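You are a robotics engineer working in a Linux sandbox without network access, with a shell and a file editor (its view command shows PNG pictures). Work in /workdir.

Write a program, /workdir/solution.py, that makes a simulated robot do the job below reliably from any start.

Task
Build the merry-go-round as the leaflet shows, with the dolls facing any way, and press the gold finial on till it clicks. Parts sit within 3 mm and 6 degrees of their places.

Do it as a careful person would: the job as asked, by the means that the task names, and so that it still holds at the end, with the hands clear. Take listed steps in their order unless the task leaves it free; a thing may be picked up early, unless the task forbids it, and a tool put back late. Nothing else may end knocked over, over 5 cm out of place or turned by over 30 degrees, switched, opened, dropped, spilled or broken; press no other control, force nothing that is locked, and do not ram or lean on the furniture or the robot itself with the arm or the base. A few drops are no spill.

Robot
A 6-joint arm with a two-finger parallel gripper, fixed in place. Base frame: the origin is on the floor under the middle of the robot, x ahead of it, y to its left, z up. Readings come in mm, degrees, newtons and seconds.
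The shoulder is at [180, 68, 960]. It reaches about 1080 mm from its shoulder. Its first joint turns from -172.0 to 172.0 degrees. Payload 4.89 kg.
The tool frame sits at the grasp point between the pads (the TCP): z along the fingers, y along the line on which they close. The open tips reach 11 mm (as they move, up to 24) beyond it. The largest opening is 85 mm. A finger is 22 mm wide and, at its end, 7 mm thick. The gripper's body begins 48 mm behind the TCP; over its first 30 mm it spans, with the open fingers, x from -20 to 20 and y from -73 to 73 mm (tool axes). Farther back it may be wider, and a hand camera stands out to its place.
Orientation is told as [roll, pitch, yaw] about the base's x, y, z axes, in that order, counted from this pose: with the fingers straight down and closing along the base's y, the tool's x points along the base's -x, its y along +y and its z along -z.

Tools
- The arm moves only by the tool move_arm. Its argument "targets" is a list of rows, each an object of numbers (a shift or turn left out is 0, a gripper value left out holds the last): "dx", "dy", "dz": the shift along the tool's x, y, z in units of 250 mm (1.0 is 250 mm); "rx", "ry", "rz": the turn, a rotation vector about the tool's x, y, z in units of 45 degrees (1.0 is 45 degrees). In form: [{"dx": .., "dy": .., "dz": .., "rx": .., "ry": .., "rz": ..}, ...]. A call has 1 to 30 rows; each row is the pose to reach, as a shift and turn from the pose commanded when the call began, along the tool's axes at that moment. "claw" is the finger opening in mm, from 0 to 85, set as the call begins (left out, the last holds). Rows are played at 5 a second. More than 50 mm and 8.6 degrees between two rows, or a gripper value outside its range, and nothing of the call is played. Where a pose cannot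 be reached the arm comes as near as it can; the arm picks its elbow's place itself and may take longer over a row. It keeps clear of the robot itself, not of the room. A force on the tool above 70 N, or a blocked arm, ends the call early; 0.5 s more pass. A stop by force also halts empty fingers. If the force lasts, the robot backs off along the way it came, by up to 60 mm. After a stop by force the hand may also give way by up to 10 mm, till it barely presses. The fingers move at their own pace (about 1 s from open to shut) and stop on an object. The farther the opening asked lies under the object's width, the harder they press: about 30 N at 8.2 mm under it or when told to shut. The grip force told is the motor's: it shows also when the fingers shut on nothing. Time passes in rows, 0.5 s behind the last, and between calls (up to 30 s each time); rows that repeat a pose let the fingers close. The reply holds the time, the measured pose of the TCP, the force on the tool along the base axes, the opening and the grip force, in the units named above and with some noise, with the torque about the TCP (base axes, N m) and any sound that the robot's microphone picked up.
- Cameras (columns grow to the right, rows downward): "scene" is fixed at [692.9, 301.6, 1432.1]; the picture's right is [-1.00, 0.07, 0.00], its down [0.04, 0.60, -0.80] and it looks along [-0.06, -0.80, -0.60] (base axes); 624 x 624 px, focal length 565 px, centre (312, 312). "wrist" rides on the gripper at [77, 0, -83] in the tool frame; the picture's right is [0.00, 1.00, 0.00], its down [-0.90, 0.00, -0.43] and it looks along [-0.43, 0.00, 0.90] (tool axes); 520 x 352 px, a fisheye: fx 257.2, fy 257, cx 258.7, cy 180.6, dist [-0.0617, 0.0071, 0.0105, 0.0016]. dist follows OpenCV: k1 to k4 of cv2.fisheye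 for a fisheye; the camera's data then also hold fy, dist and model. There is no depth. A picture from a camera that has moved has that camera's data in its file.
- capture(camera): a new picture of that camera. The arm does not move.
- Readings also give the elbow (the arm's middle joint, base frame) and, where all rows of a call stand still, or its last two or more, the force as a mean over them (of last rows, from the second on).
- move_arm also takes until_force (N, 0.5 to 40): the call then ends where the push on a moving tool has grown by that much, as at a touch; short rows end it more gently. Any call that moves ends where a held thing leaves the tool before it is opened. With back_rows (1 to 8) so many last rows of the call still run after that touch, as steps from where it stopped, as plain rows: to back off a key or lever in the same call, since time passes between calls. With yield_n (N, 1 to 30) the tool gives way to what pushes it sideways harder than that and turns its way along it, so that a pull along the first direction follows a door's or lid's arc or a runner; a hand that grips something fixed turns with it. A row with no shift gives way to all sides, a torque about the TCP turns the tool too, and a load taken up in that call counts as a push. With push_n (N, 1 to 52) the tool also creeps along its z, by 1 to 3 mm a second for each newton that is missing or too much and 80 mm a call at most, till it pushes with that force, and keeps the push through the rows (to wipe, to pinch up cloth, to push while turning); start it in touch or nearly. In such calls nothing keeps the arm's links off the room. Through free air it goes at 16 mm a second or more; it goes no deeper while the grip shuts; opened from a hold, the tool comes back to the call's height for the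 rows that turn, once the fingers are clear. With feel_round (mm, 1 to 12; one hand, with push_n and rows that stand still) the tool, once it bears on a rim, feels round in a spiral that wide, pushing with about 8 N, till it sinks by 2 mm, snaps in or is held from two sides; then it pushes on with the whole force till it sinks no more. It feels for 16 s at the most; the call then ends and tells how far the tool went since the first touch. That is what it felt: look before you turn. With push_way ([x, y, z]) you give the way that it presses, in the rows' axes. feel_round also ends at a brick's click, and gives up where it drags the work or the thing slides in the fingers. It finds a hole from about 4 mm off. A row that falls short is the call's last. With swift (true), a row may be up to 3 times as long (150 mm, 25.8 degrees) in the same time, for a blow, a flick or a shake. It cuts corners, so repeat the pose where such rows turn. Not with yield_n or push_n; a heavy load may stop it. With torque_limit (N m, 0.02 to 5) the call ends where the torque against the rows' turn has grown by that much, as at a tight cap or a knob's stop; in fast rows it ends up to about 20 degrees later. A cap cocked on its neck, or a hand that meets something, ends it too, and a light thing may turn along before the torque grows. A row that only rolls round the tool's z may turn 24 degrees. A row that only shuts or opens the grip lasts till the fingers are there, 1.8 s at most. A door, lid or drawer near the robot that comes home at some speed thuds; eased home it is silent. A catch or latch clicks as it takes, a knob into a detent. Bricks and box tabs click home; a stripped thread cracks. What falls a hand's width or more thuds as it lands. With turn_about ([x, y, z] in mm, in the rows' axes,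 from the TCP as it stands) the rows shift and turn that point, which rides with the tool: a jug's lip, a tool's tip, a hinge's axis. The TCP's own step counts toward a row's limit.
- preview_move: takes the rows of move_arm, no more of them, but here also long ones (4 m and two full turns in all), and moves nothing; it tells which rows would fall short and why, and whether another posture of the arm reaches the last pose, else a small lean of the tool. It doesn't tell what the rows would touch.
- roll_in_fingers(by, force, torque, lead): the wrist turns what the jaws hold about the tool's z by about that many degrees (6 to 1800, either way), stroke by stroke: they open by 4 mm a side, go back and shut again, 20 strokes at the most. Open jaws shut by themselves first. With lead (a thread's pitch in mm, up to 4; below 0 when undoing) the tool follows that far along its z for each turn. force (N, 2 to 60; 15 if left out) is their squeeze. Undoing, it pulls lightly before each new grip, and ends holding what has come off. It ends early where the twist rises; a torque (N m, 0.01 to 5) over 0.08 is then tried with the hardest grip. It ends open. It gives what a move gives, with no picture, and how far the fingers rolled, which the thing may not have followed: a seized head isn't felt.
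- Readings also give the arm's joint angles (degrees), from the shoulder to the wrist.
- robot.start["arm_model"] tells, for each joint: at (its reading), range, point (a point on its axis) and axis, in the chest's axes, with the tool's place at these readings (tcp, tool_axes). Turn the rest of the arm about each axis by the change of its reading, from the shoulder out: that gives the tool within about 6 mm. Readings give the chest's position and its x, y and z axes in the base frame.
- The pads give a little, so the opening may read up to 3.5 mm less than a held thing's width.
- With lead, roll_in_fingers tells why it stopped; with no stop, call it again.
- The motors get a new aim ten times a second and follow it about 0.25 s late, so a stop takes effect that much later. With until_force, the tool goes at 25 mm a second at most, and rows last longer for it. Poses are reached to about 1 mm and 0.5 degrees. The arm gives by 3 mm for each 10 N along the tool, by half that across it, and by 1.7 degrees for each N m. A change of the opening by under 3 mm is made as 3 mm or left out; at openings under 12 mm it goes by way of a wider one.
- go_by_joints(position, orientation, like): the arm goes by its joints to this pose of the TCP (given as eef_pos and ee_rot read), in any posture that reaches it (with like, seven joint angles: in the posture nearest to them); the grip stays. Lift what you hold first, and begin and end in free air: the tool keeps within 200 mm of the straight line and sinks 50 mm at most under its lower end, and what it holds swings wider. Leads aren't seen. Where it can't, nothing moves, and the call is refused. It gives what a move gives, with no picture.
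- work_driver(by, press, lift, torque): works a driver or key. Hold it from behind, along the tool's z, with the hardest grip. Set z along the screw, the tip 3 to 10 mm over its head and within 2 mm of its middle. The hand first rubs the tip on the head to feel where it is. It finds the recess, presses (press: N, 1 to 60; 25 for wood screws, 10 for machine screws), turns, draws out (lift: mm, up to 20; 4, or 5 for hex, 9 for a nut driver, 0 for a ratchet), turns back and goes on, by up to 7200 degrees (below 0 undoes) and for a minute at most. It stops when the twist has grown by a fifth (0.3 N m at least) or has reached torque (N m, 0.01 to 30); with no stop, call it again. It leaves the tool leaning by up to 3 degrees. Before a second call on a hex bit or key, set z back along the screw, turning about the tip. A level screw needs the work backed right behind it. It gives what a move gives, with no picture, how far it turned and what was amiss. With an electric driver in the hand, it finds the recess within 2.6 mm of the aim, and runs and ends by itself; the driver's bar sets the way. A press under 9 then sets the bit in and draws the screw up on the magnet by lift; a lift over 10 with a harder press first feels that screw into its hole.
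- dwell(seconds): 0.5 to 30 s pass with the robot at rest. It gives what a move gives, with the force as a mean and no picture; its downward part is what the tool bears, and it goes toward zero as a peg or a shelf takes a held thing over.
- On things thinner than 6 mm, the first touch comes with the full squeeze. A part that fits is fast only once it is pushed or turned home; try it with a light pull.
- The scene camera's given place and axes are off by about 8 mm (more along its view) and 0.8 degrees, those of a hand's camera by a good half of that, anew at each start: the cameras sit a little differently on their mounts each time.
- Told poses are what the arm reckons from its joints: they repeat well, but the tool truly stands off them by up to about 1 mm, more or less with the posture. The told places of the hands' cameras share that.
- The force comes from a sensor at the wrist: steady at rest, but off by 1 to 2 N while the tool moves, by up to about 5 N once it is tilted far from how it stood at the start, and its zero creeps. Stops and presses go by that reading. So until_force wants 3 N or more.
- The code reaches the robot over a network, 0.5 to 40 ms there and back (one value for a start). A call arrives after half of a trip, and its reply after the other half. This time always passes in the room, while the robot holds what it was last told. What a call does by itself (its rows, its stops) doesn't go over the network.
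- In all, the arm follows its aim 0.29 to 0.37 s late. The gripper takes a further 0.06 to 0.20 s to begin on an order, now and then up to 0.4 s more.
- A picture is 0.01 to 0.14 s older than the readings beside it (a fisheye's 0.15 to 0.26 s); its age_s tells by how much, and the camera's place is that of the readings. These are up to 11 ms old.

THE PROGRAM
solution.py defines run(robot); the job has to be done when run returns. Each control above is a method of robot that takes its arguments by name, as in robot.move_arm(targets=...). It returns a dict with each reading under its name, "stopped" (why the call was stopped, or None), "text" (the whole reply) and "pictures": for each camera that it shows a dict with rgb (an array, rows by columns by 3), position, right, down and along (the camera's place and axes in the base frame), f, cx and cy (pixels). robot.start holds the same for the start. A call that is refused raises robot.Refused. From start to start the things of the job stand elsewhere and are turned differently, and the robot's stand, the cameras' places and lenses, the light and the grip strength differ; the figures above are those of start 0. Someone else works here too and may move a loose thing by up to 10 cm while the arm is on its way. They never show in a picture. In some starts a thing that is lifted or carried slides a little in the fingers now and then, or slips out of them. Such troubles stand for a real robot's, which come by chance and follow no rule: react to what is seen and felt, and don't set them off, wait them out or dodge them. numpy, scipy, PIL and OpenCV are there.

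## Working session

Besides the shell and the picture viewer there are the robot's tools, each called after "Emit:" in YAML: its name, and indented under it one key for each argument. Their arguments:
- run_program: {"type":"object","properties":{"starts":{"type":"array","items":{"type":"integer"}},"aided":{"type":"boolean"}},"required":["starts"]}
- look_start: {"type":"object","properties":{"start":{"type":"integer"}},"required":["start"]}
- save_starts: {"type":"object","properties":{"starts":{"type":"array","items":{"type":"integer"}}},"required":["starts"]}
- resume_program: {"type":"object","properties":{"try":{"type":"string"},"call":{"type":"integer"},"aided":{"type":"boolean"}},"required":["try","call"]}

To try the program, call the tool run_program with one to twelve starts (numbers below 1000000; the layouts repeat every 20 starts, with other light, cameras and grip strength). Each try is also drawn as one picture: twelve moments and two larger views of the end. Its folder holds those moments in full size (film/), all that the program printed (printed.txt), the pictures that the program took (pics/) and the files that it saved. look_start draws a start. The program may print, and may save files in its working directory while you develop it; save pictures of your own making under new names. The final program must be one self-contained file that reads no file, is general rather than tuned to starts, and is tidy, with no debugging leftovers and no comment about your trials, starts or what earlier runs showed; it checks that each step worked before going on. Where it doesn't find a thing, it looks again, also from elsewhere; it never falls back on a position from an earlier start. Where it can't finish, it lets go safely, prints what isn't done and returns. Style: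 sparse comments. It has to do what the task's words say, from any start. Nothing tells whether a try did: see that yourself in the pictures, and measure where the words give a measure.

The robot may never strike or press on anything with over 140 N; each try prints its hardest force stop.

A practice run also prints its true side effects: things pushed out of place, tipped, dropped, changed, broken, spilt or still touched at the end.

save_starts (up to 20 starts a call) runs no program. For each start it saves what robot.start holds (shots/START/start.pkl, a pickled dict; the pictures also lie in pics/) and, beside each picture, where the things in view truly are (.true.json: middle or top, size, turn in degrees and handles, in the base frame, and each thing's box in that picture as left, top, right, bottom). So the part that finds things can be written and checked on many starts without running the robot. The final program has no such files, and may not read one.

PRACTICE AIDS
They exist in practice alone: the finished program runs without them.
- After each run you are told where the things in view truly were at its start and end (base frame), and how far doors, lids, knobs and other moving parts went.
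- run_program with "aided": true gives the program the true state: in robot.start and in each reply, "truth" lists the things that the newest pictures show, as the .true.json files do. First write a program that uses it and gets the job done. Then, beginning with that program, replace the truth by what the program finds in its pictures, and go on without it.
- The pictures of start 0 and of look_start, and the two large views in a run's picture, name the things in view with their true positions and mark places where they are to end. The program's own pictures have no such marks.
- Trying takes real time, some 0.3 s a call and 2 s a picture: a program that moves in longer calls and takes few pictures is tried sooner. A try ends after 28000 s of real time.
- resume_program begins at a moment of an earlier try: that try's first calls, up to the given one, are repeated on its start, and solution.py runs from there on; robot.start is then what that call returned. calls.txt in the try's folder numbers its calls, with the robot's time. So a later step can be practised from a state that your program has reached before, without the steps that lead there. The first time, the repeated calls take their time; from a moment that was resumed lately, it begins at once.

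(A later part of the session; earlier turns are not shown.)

```bash
cd /workdir; ls; wc -l src/*.py; cat build.py
```

```text
audit.py
build.py
cal.pkl
core0.py
dbg.py
dev.py
dims.py
dry.py
ds.py
ed.py
mont.py
pics
py
rec.py
replay.py
runs
shots
snap
solution.py
src
start0
state.pkl
t_find.py
t_plan.py
trace.txt
v
vis0.py
x1.py
x2.py
x3.py
x3b.py
x4.py
   73 src/a_base.py
  123 src/b_view.py
   39 src/c_hand.py
  117 src/d_board.py
  279 src/e_parts.py
   76 src/f_room.py
  166 src/g_find.py
  171 src/h_arm.py
  152 src/i_grip.py
  218 src/j_cell.py
  123 src/k_hands.py
  328 src/l_job.py
 1865 total
import glob,sys
def source(): return ''.join(open(f).read() for f in sorted(glob.glob('/workdir/src/[a-z]_*.py')))
if __name__=='__main__':
    s=source()
    for t in sys.argv[1:]: s+='\n\n'+open(t).read()
    open('/workdir/solution.py','w').write(s.rstrip()+'\n')
```

```bash
cd /workdir; cat src/l_job.py
```

```text
# ---------------------------------------------------------------- the job

@dataclass(frozen=True)
class Seat:
    """A part's place: its foot's height when home and where it meets the axle or hole; the hand may stop short by drop."""
    kind: str
    foot: float
    entry: float = AXLE_TOP
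    drop: float = 0.0
    radius: float = 0.0
    angle: float = 0.0


RIDERS = (("red tub", "yellow doll", 0), ("red tub", "yellow doll", 180), ("blue tub", "green doll", 90), ("blue tub", "green doll", 270))
SEATS = ([Seat("ring", 18), Seat("deck", 26), Seat("column", 58)]
         + [Seat(tub, 36, 42, 0, SEAT_CIRCLE, angle) for tub, _, angle in RIDERS]
         + [Seat(doll, 41, 58, 5.5, SEAT_CIRCLE, angle) for _, doll, angle in RIDERS]
         + [Seat("pole", 30, 42, 0, POLE_CIRCLE, angle) for angle in (135, 45, 225, 315)]
         + [Seat("canopy", 107), Seat("collar", 157), Seat("finial", 167, drop=7)])
PECKS = [0 * UP] * 2 + [0.8 * heading(angle) for angle in (0, 180, 60, 240, 120, 300)]


class Job(Handler):
    """Builds the toy seat by seat."""

    def __init__(self, robot):
        super().__init__(robot)
        self.done, self.centre, self.turn = [], None, 0.0

    def home(self, seat, above=0.0):
        return Part(seat.kind, self.centre + seat.radius * heading(self.turn + seat.angle) + UP * (seat.foot + above), rot(UP * self.turn), 1.0,
                    sunk=seat.entry - seat.foot if seat.radius and not above else 0.0)

    def goals(self, seat):
        return turned(self.home(seat, seat.drop + 0.01), SHAPES[seat.kind].period or 10)

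    def rebuild(self):
        self.built = [Part("plinth", self.centre, np.eye(3), 1.0)] + [self.home(seat) for seat in self.done]

    def sight_toy(self, views, shifts=(0 * UP,), reaches=(8, 5, 3, 2, 2)):
        """Measures where the toy stands and how its deck is turned; tells whether the views show it."""
        body = [part for part in self.built if part.shape.radius > 30][-1]
        fits = []
        for shift in shifts:
            guess = replace(body, p=body.p + shift)
            others = [replace(part, p=part.p + shift) for part in self.built] + ([self.held.carried(*views[0].tool)] if self.held else [])
            fits.append(refine(guess, views, around(guess, (8, 8, 0.5), (0.15, 0.15, 6)), reaches, others))
        fit = max(fits, key=lambda fit: fit.score)
        say("toy", fit.kind, fit.p, "turn", bearing(fit.R[:, 0]), "s", fit.score, "moved", apart(fit.p, body.p), "| true", true_of(self, "deck"))
        if fit.score < CONVINCING:
            return False
        self.centre = np.r_[fit.p[:2], self.board.z]
        if fit.kind == "deck":
            self.turn = bearing(fit.R[:, 0])
        self.rebuild()
        return True

    def find_toy(self):
        """Looks at the toy from several sides, also where it has been pushed; gives the views."""
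        views = []
        for _ in range(3):
            views.append(self.look_at(self.centre + UP * 50, views, 290))
        if not self.sight_toy(views):
            grid = [np.array([x, y, 0.0]) for x in range(-100, 101, 20) for y in range(-100, 101, 20)]
            self.sight_toy(views[:1], grid, (14, 8, 4))
            if any(seat.kind == "deck" for seat in self.done) and not any(seat.kind == "canopy" for seat in self.done):
                self.turn = bearing(read_turn(self.built[2], views).R[:, 0])
                self.rebuild()
            if not self.sight_toy(views):
                raise Trouble("the toy is not to be seen")
        return views

    def sits(self, seat, views):
        """Whether the views show a part at home."""
        home = self.home(seat)
        fit = refine(home, views, around(home, (3, 3, 2), (3, 3, 8)), (6, 4, 3, 2), self.built)
        say("sits", seat.kind, seat.angle, "s", fit.score, "off", fit.middle - home.middle, "tilt", angle_between(fit.axis, UP),
            "turn", bearing(read_turn(fit, views).R[:, 0]) - self.turn if fit.shape.period else "")
        return fit.score > 0.25 and np.linalg.norm(fit.middle - home.middle) < 3 and angle_between(fit.axis, UP) < 6

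    def choose(self, seat):
        """The part to take next with its planner and grip, and whether that grip serves for the seat."""
        if self.missing()[seat.kind] >= KIT[seat.kind] - sum(done.kind == seat.kind for done in self.done):
            doubted = [part.middle for part in self.loose if part.kind == seat.kind]
            self.search(seat.kind, doubted[0] if doubted else None)
        parts = [part for part in self.loose if part.kind == seat.kind and part.score > CONVINCING]
        if not parts:
            raise Trouble("it is not to be found")
        parts.sort(key=lambda part: apart(part.p, self.arm.chain.points[0]))
        plan, options = self.planner(self.goals(seat), HOLDS[seat.kind].leans), []
        for part in parts:
            grip = plan(part)
            options += [(part, plan, grip, True)] if grip else []
            if grip and grip.cost < 16:
                break
        if options:
            return min(options, key=lambda option: option[2].cost)
        beside = [part for part in self.loose if part not in parts and apart(part.middle, parts[0].middle) < part.shape.radius + 150]
        beside.sort(key=lambda part: apart(part.middle, parts[0].middle) - part.shape.radius)
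        for part in itertools.chain(parts, (part for part in beside if plan(parts[0], [part])), beside):
            way = self.way_to_shift(part)
            if way:
                return (part, *way, False)
        raise Trouble("the hand cannot get at it")

    def take(self, seat):
        for _ in range(8):
            part, plan, grip, serves = self.choose(seat)
            if self.grasp(part, plan, grip):
                if serves and self.place_for(self.goals(seat)):
                    return
                self.set_down()
        raise Trouble("it could not be taken")

    def line_up(self, held, foot, turn, rises):
        """Brings the held part upright over a point, correcting for the joints' friction while it sinks through the rises."""
        arm, period = self.arm, held.shape.period
        for i, rise in enumerate(rises):
            now = held.carried(*arm.pose)
            error = foot + UP * rise - now.p
            twist = turn_of(swing(now.axis, UP)) + UP * (wrap(turn - bearing(now.R[:, 0]), period) if period else 0)
            if i > 1 and np.linalg.norm(error[:2]) < 0.2 and np.linalg.norm(twist) < 0.4:
                break
            gain = 0.8 if i else 1.0
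            R = rot(gain * twist)
            pose = (now.p + error * [gain, gain, 1] + R @ (arm.aim[0] - now.p), R @ arm.aim[1])
            arm.go(arm.line(*pose, step=6) + [pose])

    def sink(self, held, seat):
        """Lowers the held part till it touches; gives its foot's height over the board."""
        arm = self.arm
        end = seat.foot + seat.drop if seat.radius and seat.drop else seat.foot - 5
        stages = ((max(seat.entry - 22, end), dict(step=1.3, until_force=4)),
                  (seat.foot + 10, dict(step=5, until_force=10, yield_n=2.5)), (end, dict(step=1.5, until_force=5)))
        for level, options in stages:
            way = held.carried(*arm.pose).p[2] - self.board.z - level
            if way > 1.5 and arm.shift(-UP * way, **options):
                break
        if not self.holding():
            raise Trouble("it is no longer in the fingers")
        return held.carried(*arm.pose).p[2] - self.board.z

    def insert(self, seat):
        """Carries the held part to its seat and lowers it home; gives its pose in the tool."""
        arm = self.arm
        for _ in range(3):
            place = self.place_for(self.goals(seat))
            if not place:
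                raise Trouble("it sits askew in the fingers")
            self.travel((place[0] + UP * (seat.entry + 15 - seat.foot - seat.drop), place[1]))
            view, centre, before = self.look(), self.centre, self.held
            self.sight_held(view)
            if seat.kind not in ("deck", "canopy") and not self.sight_toy([view]) and seat.radius:
                raise Trouble("the deck is not where it was")
            if apart(centre, self.centre) < 3 and angle_between(before.axis, self.held.axis) < 3 and np.linalg.norm(before.p - self.held.p) < 4:
                break
        held = self.held.carried(*view.tool).within(*arm.pose)
        spot, height, misses = self.home(seat).p * [1, 1, 0], seat.entry, 0
        while misses <= len(PECKS):
            self.line_up(held, spot + PECKS[misses % len(PECKS)] + UP * (self.board.z + height), self.turn, (8, 6.5, 5.2, 4, 3))
            say("  lined", held.carried(*arm.pose).p - spot - UP * self.board.z, turn_of(swing(held.carried(*arm.pose).axis, UP)))
            reached = self.sink(held, seat)
            say("  sunk", held.carried(*arm.pose).p - spot - UP * self.board.z, "misses", misses)
            if reached > seat.foot + seat.drop + 1.8 and misses == len(PECKS):
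                arm.play([arm.aim] * 3, push_n=6, feel_round=4, push_way=(arm.aim[1].T @ -UP).tolist())
                reached = self.sink(held, seat)
            if reached < seat.foot - 4.2:
                raise Trouble("it met nothing where its seat should be")
            if reached <= seat.foot + seat.drop + 1.8:
                return held
            if reached < height - 5:
                spot, misses = held.carried(*arm.pose).p * [1, 1, 0], 0
            height, misses = min(reached + 1, seat.entry), misses + 1
        raise Trouble("it does not go home")

    def square_deck(self):
        """Turns the deck back along the board by the part that has just gone into it."""
        arm, error = self.arm, wrap(self.board.yaw - self.turn, 90)
        if abs(error) > 1.2:
            p, R = arm.aim
            turns = [rot(UP * error * share) for share in np.linspace(0, 1, 3 + int(abs(error)))[1:]]
            arm.play([(self.centre + turn @ (p - self.centre), turn @ R) for turn in turns], until_force=8)
            self.turn += wrap(yaw_of(arm.pose[1]) - yaw_of(R))

    def clicked(self):
        return "snap" in self.arm.heard or "click" in self.arm.heard

    def press_in_grip(self, held, seat):
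        arm = self.arm
        arm.heard = ""
        for _ in range(6):
            if self.clicked() or held.carried(*arm.pose).p[2] < self.board.z + seat.foot - 3:
                break
            arm.shift(-UP * 3, step=1.0, until_force=25)

    def press_from_above(self, seat):
        """Presses on the finial's point with the end of one shut finger."""
        arm, R = self.arm, attitude(yaw_of(self.arm.aim[1]))
        top = self.home(seat).at(SHAPES[seat.kind].height)
        self.travel((top + R[:, 1] * 3.5 + UP * (tip_reach(0) + 25), R), claw=0)
        arm.set_claw(0)
        arm.shift(-UP * 30, step=1.0, until_force=34)
        height = arm.pose[0][2] - tip_reach(0)
        arm.shift(UP * 50, step=15)
        if not self.clicked() and abs(height - top[2]) > 3:
            raise Trouble("it did not click")

    def fill(self, seat):
        arm = self.arm
        say("=====", seat, self.robot.n)
        self.take(seat)
        held = self.insert(seat)
        if seat.radius and not seat.drop:
            self.square_deck()
        if seat.kind == "finial":
            self.press_in_grip(held, seat)
        self.done.append(seat)
        self.rebuild()
        self.release(max(AXLE_TOP + 20 - seat.foot, 60))
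        if self.room_at(arm.aim) > 6:
            arm.set_claw(85)
        views = [self.look()]
        if not (self.sight_toy(views) and self.sits(seat, views)):
            self.inspect([seat])
        if seat.kind == "finial" and seat in self.done and not self.clicked():
            self.press_from_above(seat)

    def inspect(self, seats):
        """Looks at these seats from several sides; a part that is not at home is searched for and counts as loose again."""
        views = self.find_toy()
        empty = [seat for seat in seats if not self.sits(seat, views)]
        for seat in empty:
            self.done.remove(seat)
        self.rebuild()
        self.take_stock(views, self.centre, 220)
        for seat in empty:
            if self.missing()[seat.kind] > 0:
                self.search(seat.kind, self.centre)
            if self.missing()[seat.kind] > 0:
                print(f"The {seat.kind} was felt to go home, but is not clearly seen there.")
                self.done.append(seat)
                self.rebuild()

    def in_view(self):
        """The filled seats that a look at the toy can show."""
        kinds = [seat.kind for seat in self.done]
        if "canopy" in kinds:
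            return self.done[kinds.index("canopy"):]
        return [seat for seat in self.done if seat.kind != "ring" or "deck" not in kinds]

    def recover(self, seat):
        """Frees the hand after a setback and finds out how things stand."""
        arm, spot, lost = self.arm, self.arm.pose[0], None
        if self.held and self.holding():
            way = self.board.z + AXLE_TOP + 15 - self.held.carried(*arm.pose).p[2]
            if apart(spot, self.centre) < 120 and way > 0:
                arm.shift(UP * (min(way, 45) if seat.radius else way), step=5, until_force=12, yield_n=2.5)
            self.set_down()
        elif self.held:
            lost, self.held = self.held.kind, None
        if lost == seat.kind and apart(spot, self.home(seat).p) < 50 and self.sits(seat, self.find_toy()):
            self.done.append(seat)
            self.rebuild()
        elif lost:
            self.search(lost, spot)
        if apart(spot, self.centre) < 200:
            self.inspect(self.in_view())

    def begin(self):
        self.survey()
        if self.missing()["plinth"]:
            self.search("plinth", None)
        plinths = [part for part in self.loose if part.kind == "plinth"]
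        if not plinths:
            raise Stuck("the plinth is not to be found")
        self.loose.remove(plinths[0])
        self.centre, self.turn = np.r_[plinths[0].p[:2], self.board.z], self.board.yaw
        self.rebuild()
        say("plinth", self.centre, "missing", {k: n for k, n in self.missing().items() if n})

    def build(self):
        self.begin()
        setbacks, upset, inspected = Counter(), False, False
        while seat := next((seat for seat in SEATS if seat not in self.done), None):
            try:
                if upset:
                    self.recover(seat)
                    upset = inspected = False
                elif seat.kind == "canopy" and not inspected:
                    self.inspect(self.in_view())
                    inspected = True
                else:
                    setbacks[seat] += 1
                    inspected = False
                    self.fill(seat)
            except Trouble as trouble:
                print(f"{seat.kind}: {trouble}")
                say("TROUBLE", seat.kind, trouble)
                self.arm.mishaps.append(self.arm.pose)
                setbacks[seat] += upset
                upset = True
            if setbacks[seat] > 6:
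                raise Stuck(f"the {seat.kind} could not be fitted")

    def stand_clear(self):
        """Sets down what the hand holds and draws back from the table."""
        arm = self.arm
        if self.held and self.holding():
            self.set_down()
        self.held = None
        self.travel((self.board.world([0, -170, 300]), attitude(yaw_of(arm.aim[1]))))


def run(robot):
    job = Job(robot)
    try:
        job.build()
    except (Stuck, Trouble) as problem:
        print(f"Stopped: {problem}.")
    try:
        if job.board:
            job.stand_clear()
    except (Stuck, Trouble) as problem:
        print(f"The hand could not draw back: {problem}.")
    left = [seat.kind for seat in SEATS if seat not in job.done]
    print(f"Not done: {', '.join(left)}." if left else "The merry-go-round is built.")
```

```bash
cd /workdir; cat src/j_cell.py src/k_hands.py
```

```text
# ---------------------------------------------------------------- looking and moving

# Camera places (u, v, height) over the board with the tool's yaw from the board's and its lean.
SURVEY = ((-330, -90, 312, 90, 10), (-170, -60, 332, 0, 30), (0, -130, 342, 90, 0), (0, -20, 330, 90, -15),
          (170, -60, 332, 180, 30), (330, -90, 312, 90, 10), (250, -50, 292, 35, -15))


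class Cell:
    """The robot with what it knows of the table."""

    def __init__(self, robot):
        self.robot, self.arm = robot, Arm(robot)
        wrist, (p, R) = View(robot.start["pictures"]["wrist"]), self.arm.pose
        self.camera = (R.T @ (wrist.told_p - p), R.T @ wrist.told_R)
        self.mount, self.grey, self.board = np.zeros(6), np.full(3, 110.0), None
        self.loose, self.built, self.held, self.gripped = [], [], None, None
        self.fixtures = self.rack = np.zeros((0, 4))

    def look(self):
        picture = self.robot.capture(camera="wrist")["pictures"]["wrist"]
        told = View(picture)
        R = told.told_R @ self.camera[1].T
        view = View(picture, self.mount, (told.told_p - R @ self.camera[0], R), self.arm.gap)
        view.balance(self.board, self.grey)
        self.grey = view.grey
        return view

    def others(self, part=None):
        return [other for other in self.loose + self.built if other is not part]

    def posts(self, without=(), extra=()):
        parts = [part for part in self.others() + list(extra) if part not in without]
        return np.vstack([self.fixtures, self.rack] + [posts_of(part) for part in parts])

    def ground(self, part=None):
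        return Ground(self.board, self.others(part))

    def blanket(self, height):
        return np.array([[*self.board.centre[:2], 900.0, self.board.z + height]])

    def route(self, pose, opening):
        """The poses across that join the way up from here with the way down to a pose, clear of everything."""
        arm = self.arm
        posts = np.vstack([self.posts(), self.blanket(50 if apart(arm.aim[0], pose[0]) > 40 else -20)])
        fingers, body = hand_points(round(opening), round(min(opening, arm.gap)))
        between = [self.held.world(skin)[::2] for skin in self.held.shape.skins] if self.held else [fingers[::6] * [1, 0.5, 1], fingers[::6] * [1, 0, 1]]
        cloud = np.vstack([fingers[::3], body[::2]] + between)

        def free(poses):
            for dense in (poses, subdivided(poses, 4)):
                _, spare, links = arm.chain.solve(dense)
                needed = 6.0 if len(poses) < 3 else 10.0
                if spare[1:].min() < -0.9 or any(body_room(step, cloud, link, posts, self.board) < needed for step, link in zip(dense, links)):
                    return False
            return True

        def join(start, end, rises):
            for heights in rises:
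                ends = [(np.r_[p[:2], max(p[2], height)], R) for (p, R), height in zip((start, end), heights)]
                for level in (True, False) if self.held else (False,):
                    across = arm.sweep(*ends, level)
                    if free(across):
                        return across
            return None

        ceilings = [arm.chain.ceiling(end) for end in (arm.aim, pose)]
        heights = np.arange(min(arm.aim[0][2], pose[0][2], self.board.z + 330), self.board.z + 340, 18)
        across = join(arm.aim, pose, [np.minimum(height, ceilings) for height in heights])
        if across:
            return across
        outward = unit(((arm.aim[0] + pose[0]) / 2 - arm.chain.points[0]) * [1, 1, 0])
        for out, height, lean in ((640, 250, 0), (700, 300, 20), (560, 330, 0)):
            for yaw in (yaw_of(arm.aim[1]), yaw_of(pose[1]), bearing(outward)):
                via = (np.r_[(arm.chain.points[0] + outward * out)[:2], self.board.z + height], rot(np.cross(outward, UP) * lean) @ attitude(yaw))
                first = join(arm.aim, via, [(min(height, ceilings[0]), 0) for height in heights[::2]])
                second = first and join(via, pose, [(0, min(height, ceilings[1])) for height in heights[::2]])
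                if second:
                    return first + second
        raise Trouble("there is no free way to the next pose")

    def travel(self, pose, claw=None):
        arm = self.arm
        options = {} if claw is None else {"claw": claw}
        top, *across = self.route(pose, max(arm.gap, claw or 0))
        if top[0][2] > arm.aim[0][2] + 0.5:
            arm.go(arm.line(top[0], step=35))
        if across[-1][0][2] > pose[0][2] + 0.5:
            arm.go(across, **options)
            across, options = arm.line(*pose, step=30), {}
        arm.go(across + [pose] * 2, **options)

    def room_at(self, pose):
        """The room round the wide open hand; none where it can't get."""
        _, spare, links = self.arm.chain.solve([pose])
        return body_room(pose, np.vstack(hand_points(85, 0))[::2], links[0], self.posts(), self.board) if spare[0] > 0 else 0.0

    def look_from(self, eye, yaw, lean):
        R = attitude(yaw, lean)
        self.travel((eye - R @ self.camera[0], R), None if self.held else 85)
        return self.look()

    def look_at(self, point, earlier=(), distance=270.0):
        """A view of a point from a new side."""
        options = []
        for yaw in range(0, 360, 30):
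            for lean in (0, -12, 50):
                R = attitude(yaw, lean)
                eye = point - distance * (R @ self.camera[1])[:, 2]
                novelty = min([angle_between(eye - point, view.p - point) for view in earlier] + [40])
                options.append((np.linalg.norm(turn_of(R @ self.arm.aim[1].T)) - 12 * novelty, (eye - R @ self.camera[0], R), (eye, yaw, lean)))
        options.sort(key=lambda option: option[0])
        for _, pose, place in options:
            if self.room_at(pose) > 20:
                return self.look_from(*place)
        raise Trouble("there is no place to look from")

    def overview(self):
        return [self.look_from(self.board.world([u, v, height]), self.board.yaw + yaw, lean) for u, v, height, yaw, lean in SURVEY]

    def free_spots(self, radius, near, without=()):
        """Places on the board with this much room round them, the nearest first."""
        u, v = np.meshgrid(np.arange(-380.0, 381, 10), np.arange(-130.0, 111, 10))
        spots, posts = self.board.world(np.stack([u, v, 0 * u], -1).reshape(-1, 3)), self.posts(without)
        room = np.minimum((np.linalg.norm(spots[:, None, :2] - posts[:, :2], axis=-1) - posts[:, 2]).min(1), self.board.inset(spots) + 25)
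        return spots[np.argsort(np.linalg.norm(spots - near, axis=1) + 30 * (radius - room).clip(0))]

    def touch_board(self):
        """The board's height as the shut fingertips feel it, or None."""
        arm = self.arm
        spot = self.free_spots(45, self.board.world([0, -100, 0]))[0]
        self.travel((spot + UP * (tip_reach(0) + 62), attitude(self.board.yaw + 90)), claw=0)
        touched = arm.shift(-52 * UP, step=5, until_force=6) or arm.shift(-18 * UP, step=1.5, until_force=4)
        height = arm.pose[0][2] - tip_reach(0)
        arm.shift(60 * UP)
        return height if touched and abs(height - self.board.z) < 4 else None

    def survey(self):
        """Finds the board, the hand camera's mounting, the things to keep clear of and the parts."""
        scene = View(self.robot.start["pictures"]["scene"])
        for shift in ([0, 0, 60], [0, 120, 0], None):
            self.board = board_in_scene(scene)
            if self.board:
                break
            if shift is None:
                raise Stuck("the project board is not to be seen")
            self.arm.shift(np.array(shift, float))
            scene = View(self.robot.capture(camera="scene")["pictures"]["scene"])
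        for _ in range(3):
            self.fixtures = self.blanket(AXLE_TOP + 5)
            views = self.overview()
            mount, self.board, agreeing, error = calibrate(views, self.board)
            say("calibration", agreeing, error, self.board.x)
            if agreeing > 300 and error < 0.45:
                break
        else:
            raise Stuck("the board's grid is not to be seen")
        for view in views + [scene]:
            view.balance(self.board, self.grey)
        self.fixtures = np.vstack([leaflet_posts(self.board, find_leaflet(views + [scene], self.board)), cloth_posts(views, self.board)])
        self.loose = find_parts(KIT, views, self.board, [], self.fixtures)
        self.note_rack()
        height = self.touch_board()
        self.mount, self.board, _, _ = calibrate(views, self.board, height)
        say("board", self.board.x, "felt", height); say("mount", self.mount)
        self.loose = [self.refit(part, views) for part in self.loose]

    def note_rack(self):
        poles = [part for part in self.loose if part.sunk and part.score > CONVINCING]
        if len(poles) == KIT["pole"] or (poles and not len(self.rack)):
            self.rack = rack_posts(poles)

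    def refit(self, part, views, reaches=(8, 6, 4, 3, 2)):
        return fit_loose(part, showing(views, part.middle), self.ground(part), self.others(part), reaches)

    def missing(self):
        """How many parts of each kind are not known for sure to be somewhere."""
        known = self.built + [part for part in self.loose if part.score > CONVINCING] + [self.held] * bool(self.held)
        return {kind: count - sum(part.kind == kind for part in known) for kind, count in KIT.items()}

    def take_stock(self, views, centre=None, reach=170.0, wanted=None):
        """Checks the loose parts that the views show and finds those that are missing, round a centre or anywhere."""
        for i, part in enumerate(self.loose):
            near = [view for view in views if part is wanted or in_sight(view, part, self.others(part))]
            if near and (centre is None or apart(part.middle, centre) < reach):
                fit = self.refit(part, near)
                say("   stock", part.kind, part.p, "->", fit.p, round(fit.score, 2))
                if fit.score > CONVINCING:
                    self.loose[i] = fit
                elif fit.score < 0.25 or part is wanted:
                    self.loose[i] = replace(part, score=0.0)
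        if any(count > 0 for count in self.missing().values()):
            sure = self.built + [part for part in self.loose if part.score > CONVINCING]
            for part in find_parts(self.missing(), views, self.board, sure, self.fixtures, centre, reach):
                doubted = [old for old in self.loose if old.kind == part.kind and old.score <= CONVINCING]
                if doubted:
                    self.loose.remove(min(doubted, key=lambda old: apart(old.p, part.p)))
                self.loose.append(part)
                say("   found", part.kind, part.stance, part.p, round(part.score, 2))
            self.note_rack()

    def search(self, kind, centre):
        """Looks for the missing parts of a kind, first round a place and then all over the table."""
        views = []
        for _ in range(3 if centre is not None else 0):
            views.append(self.look_at(np.r_[centre[:2], self.board.z], views))
            self.take_stock(views, centre, 220)
            if self.missing()[kind] <= 0:
                return
        self.take_stock(views + self.overview())
        for u, v in ((-300, 170), (300, 170), (0, 130), (-430, 0), (430, 0), (-250, -200), (250, -200), (0, -200)):
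            if self.missing()[kind] <= 0:
                return
            spot, views = self.board.world([u, v, 0]), []
            for _ in range(2):
                views.append(self.look_at(spot, views, 300))
            self.take_stock(views, spot, 220)


# ---------------------------------------------------------------- taking and setting down

class Handler(Cell):
    """Takes loose parts, keeps track of them in the fingers and sets them down."""

    def planner(self, goals, leans):
        def plan(part, without=()):
            return plan_grip(self.arm, part, goals, leans, self.posts([part, *without]), self.ground(part))
        return plan

    def resting_poses(self, part):
        """Lists of poses in which a part could wait on a free piece of the board, the better list first."""
        shape = part.shape
        size = max(shape.radius, shape.height / 2)
        spots = self.free_spots(size + (15 if size > 60 else 50), self.board.world([0.5 * self.board.local(part.p)[0], -80, 0]), [part])
        spot = next(spot for spot in spots if apart(spot, self.built[0].p) > 130 + size)
        upright = Part(part.kind, spot, np.eye(3), 1.0)
        lying = Part(part.kind, spot + [-shape.height / 2, 0, shape.radius], rot([0, 90, 0]), 1.0, "lying")
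        flipped = replace(lying, R=lying.R @ rot(UP * 180))
        lists = [turned(upright, 15)] + [turned(lying, 30) + turned(flipped, 30)] * int(shape.radius < 1.2 * shape.height)
        return lists[::-1] if part.kind in ("pole", "finial") else lists

    def way_to_shift(self, part):
        """A planner and its grip that bring a part to a better place, or None."""
        for goals in self.resting_poses(part):
            plan = self.planner(goals, LYING_LEAN if part.stance == "lying" else ANY_LEAN + (72, -60))
            grip = plan(part)
            if grip:
                return plan, grip
        return None

    def holding(self):
        return abs(self.arm.gap + 0.8 - 2 * HOLDS[self.held.kind].radius) < 3.2

    def grasp(self, part, plan, grip):
        """Looks at a part from close by and lifts it; tells whether it did."""
        arm = self.arm
        hover = (grip.pose[0] + UP * LIFT, grip.pose[1])
        self.travel(hover, claw=85 if self.room_at(hover) > 6 else grip.opening)
        view = self.look()
        self.take_stock([view], part.middle, wanted=part)
        near = [seen for seen in self.loose if seen.kind == part.kind and seen.score > CONVINCING and apart(seen.middle, part.middle) < 15]
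        if not near:
            if self.missing()[part.kind] > 0:
                self.search(part.kind, part.middle)
            return False
        part = near[0]
        if part.stance == "upright":
            part.R = swing(part.axis, UP * np.sign(part.axis[2])) @ part.R
        grip = plan(part)
        if not grip or np.linalg.norm(turn_of(grip.pose[1] @ hover[1].T)) > 32:
            return False
        say("pick", part.kind, part.stance, part.p, "s", part.score, "cost", grip.cost, hb(grip.held))
        as_seen = Part(part.kind, *view.tool).within(*arm.pose)
        self.travel((grip.pose[0] + UP * LIFT, grip.pose[1]), claw=grip.opening)
        pose = (grip.pose[0] - (arm.pose[0] - arm.aim[0]), grip.pose[1])
        stopped = arm.play(arm.line(*pose, step=5) + [pose], until_force=8)
        if not stopped:
            arm.set_claw(2 * HOLDS[part.kind].radius - 9)
            tool = as_seen.carried(*arm.pose)
            held = grip.held.carried(*grip.pose).within(tool.p, tool.R)
            self.held = self.gripped = replace(held, p=held.p * [1, 0, 1], R=swing(held.axis, held.axis * [1, 0, 1]) @ held.R)
        if stopped or not self.holding():
            self.held = None
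            arm.set_claw(grip.opening)
            arm.shift(UP * LIFT, step=15)
            raise Trouble("the hand met something on its way down" if stopped else "the fingers did not close on it")
        self.loose.remove(part)
        arm.go(arm.line(arm.aim[0] + UP * 24, step=8) + [(arm.aim[0] + UP * rise, arm.aim[1]) for rise in (40, 56, LIFT, LIFT)])
        self.sight_held(self.look())
        return True

    def sight_held(self, view):
        """Measures the part in the fingers: near where it was gripped, unless it has clearly slid."""
        if not self.holding():
            raise Trouble("it is no longer in the fingers")
        likely = self.gripped.carried(*view.tool)
        across = view.tool[1][:, 1]
        frame = np.array([np.cross(across, likely.axis), across, likely.axis]).T
        rise, tilt = (0.3, 0.4) if likely.stance == "upright" else (0.6, 1.5)
        firm = refine(likely, [view], around(likely, (0.7, 0.25, rise), (0.3, tilt, 5), frame), (4, 3, 2, 2))
        slid = refine(likely, [view], around(likely, (6, 0.15, 6), (0.3, 8, 8), frame), (14, 10, 6, 4, 3, 2, 2))
        say("held", hb(self.gripped), "| firm", hb(firm.within(*view.tool)), "| slid", hb(slid.within(*view.tool)), "| true", true_held(self, view))
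        fit = slid if slid.score > 1.3 * firm.score + 0.12 else firm
        self.held = (read_turn(fit, [view]) if fit.kind == "column" else fit).within(*view.tool)
        if fit is slid:
            say("SLID")
            self.gripped = replace(self.held, stance="leaning")

    def place_for(self, goals):
        """The handiest tool pose that brings the held part into one of the goals, or None."""
        held = self.held if self.held.shape.period and goals[0].stance != "lying" else squared(self.held)
        roll = self.arm.chain.solve([self.arm.aim])[0][0, 5]
        for slack in (0.0, 2.5):
            places = places_for(self.arm.chain, held, goals, self.posts(), self.board, slack)
            if places:
                return min(places, key=lambda place: place.cost + self.arm.dislike(place.pose) + abs(place.roll - roll) / 60).pose
        return None

    def release(self, rise):
        arm = self.arm
        arm.set_claw(2 * HOLDS[self.held.kind].radius + 7)
        self.held = None
        arm.go(arm.line(arm.aim[0] + UP * min(rise, arm.chain.ceiling(arm.aim) - arm.aim[0][2]), step=15))

    def set_down(self):
        """Sets the held part down on a free piece of the board."""
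        arm = self.arm
        for above in (0.0, 4.0, 10.0, 20.0):
            for goals in self.resting_poses(self.held.carried(*arm.pose)):
                place = self.place_for([replace(goal, p=goal.p + UP * above) for goal in goals])
                if place:
                    self.travel((place[0] + UP * 40, place[1]))
                    if not arm.shift(-UP * 30, step=5, until_force=6):
                        arm.shift(-UP * 16, step=1.5, until_force=4)
                    if not self.holding():
                        raise Trouble("it is no longer in the fingers")
                    part = replace(self.held.carried(*arm.pose), score=1.0, stance=goals[0].stance)
                    self.loose.append(self.ground().settle(part))
                    return self.release(LIFT)
        raise Stuck(f"there is no place to set the {self.held.kind} down")
```

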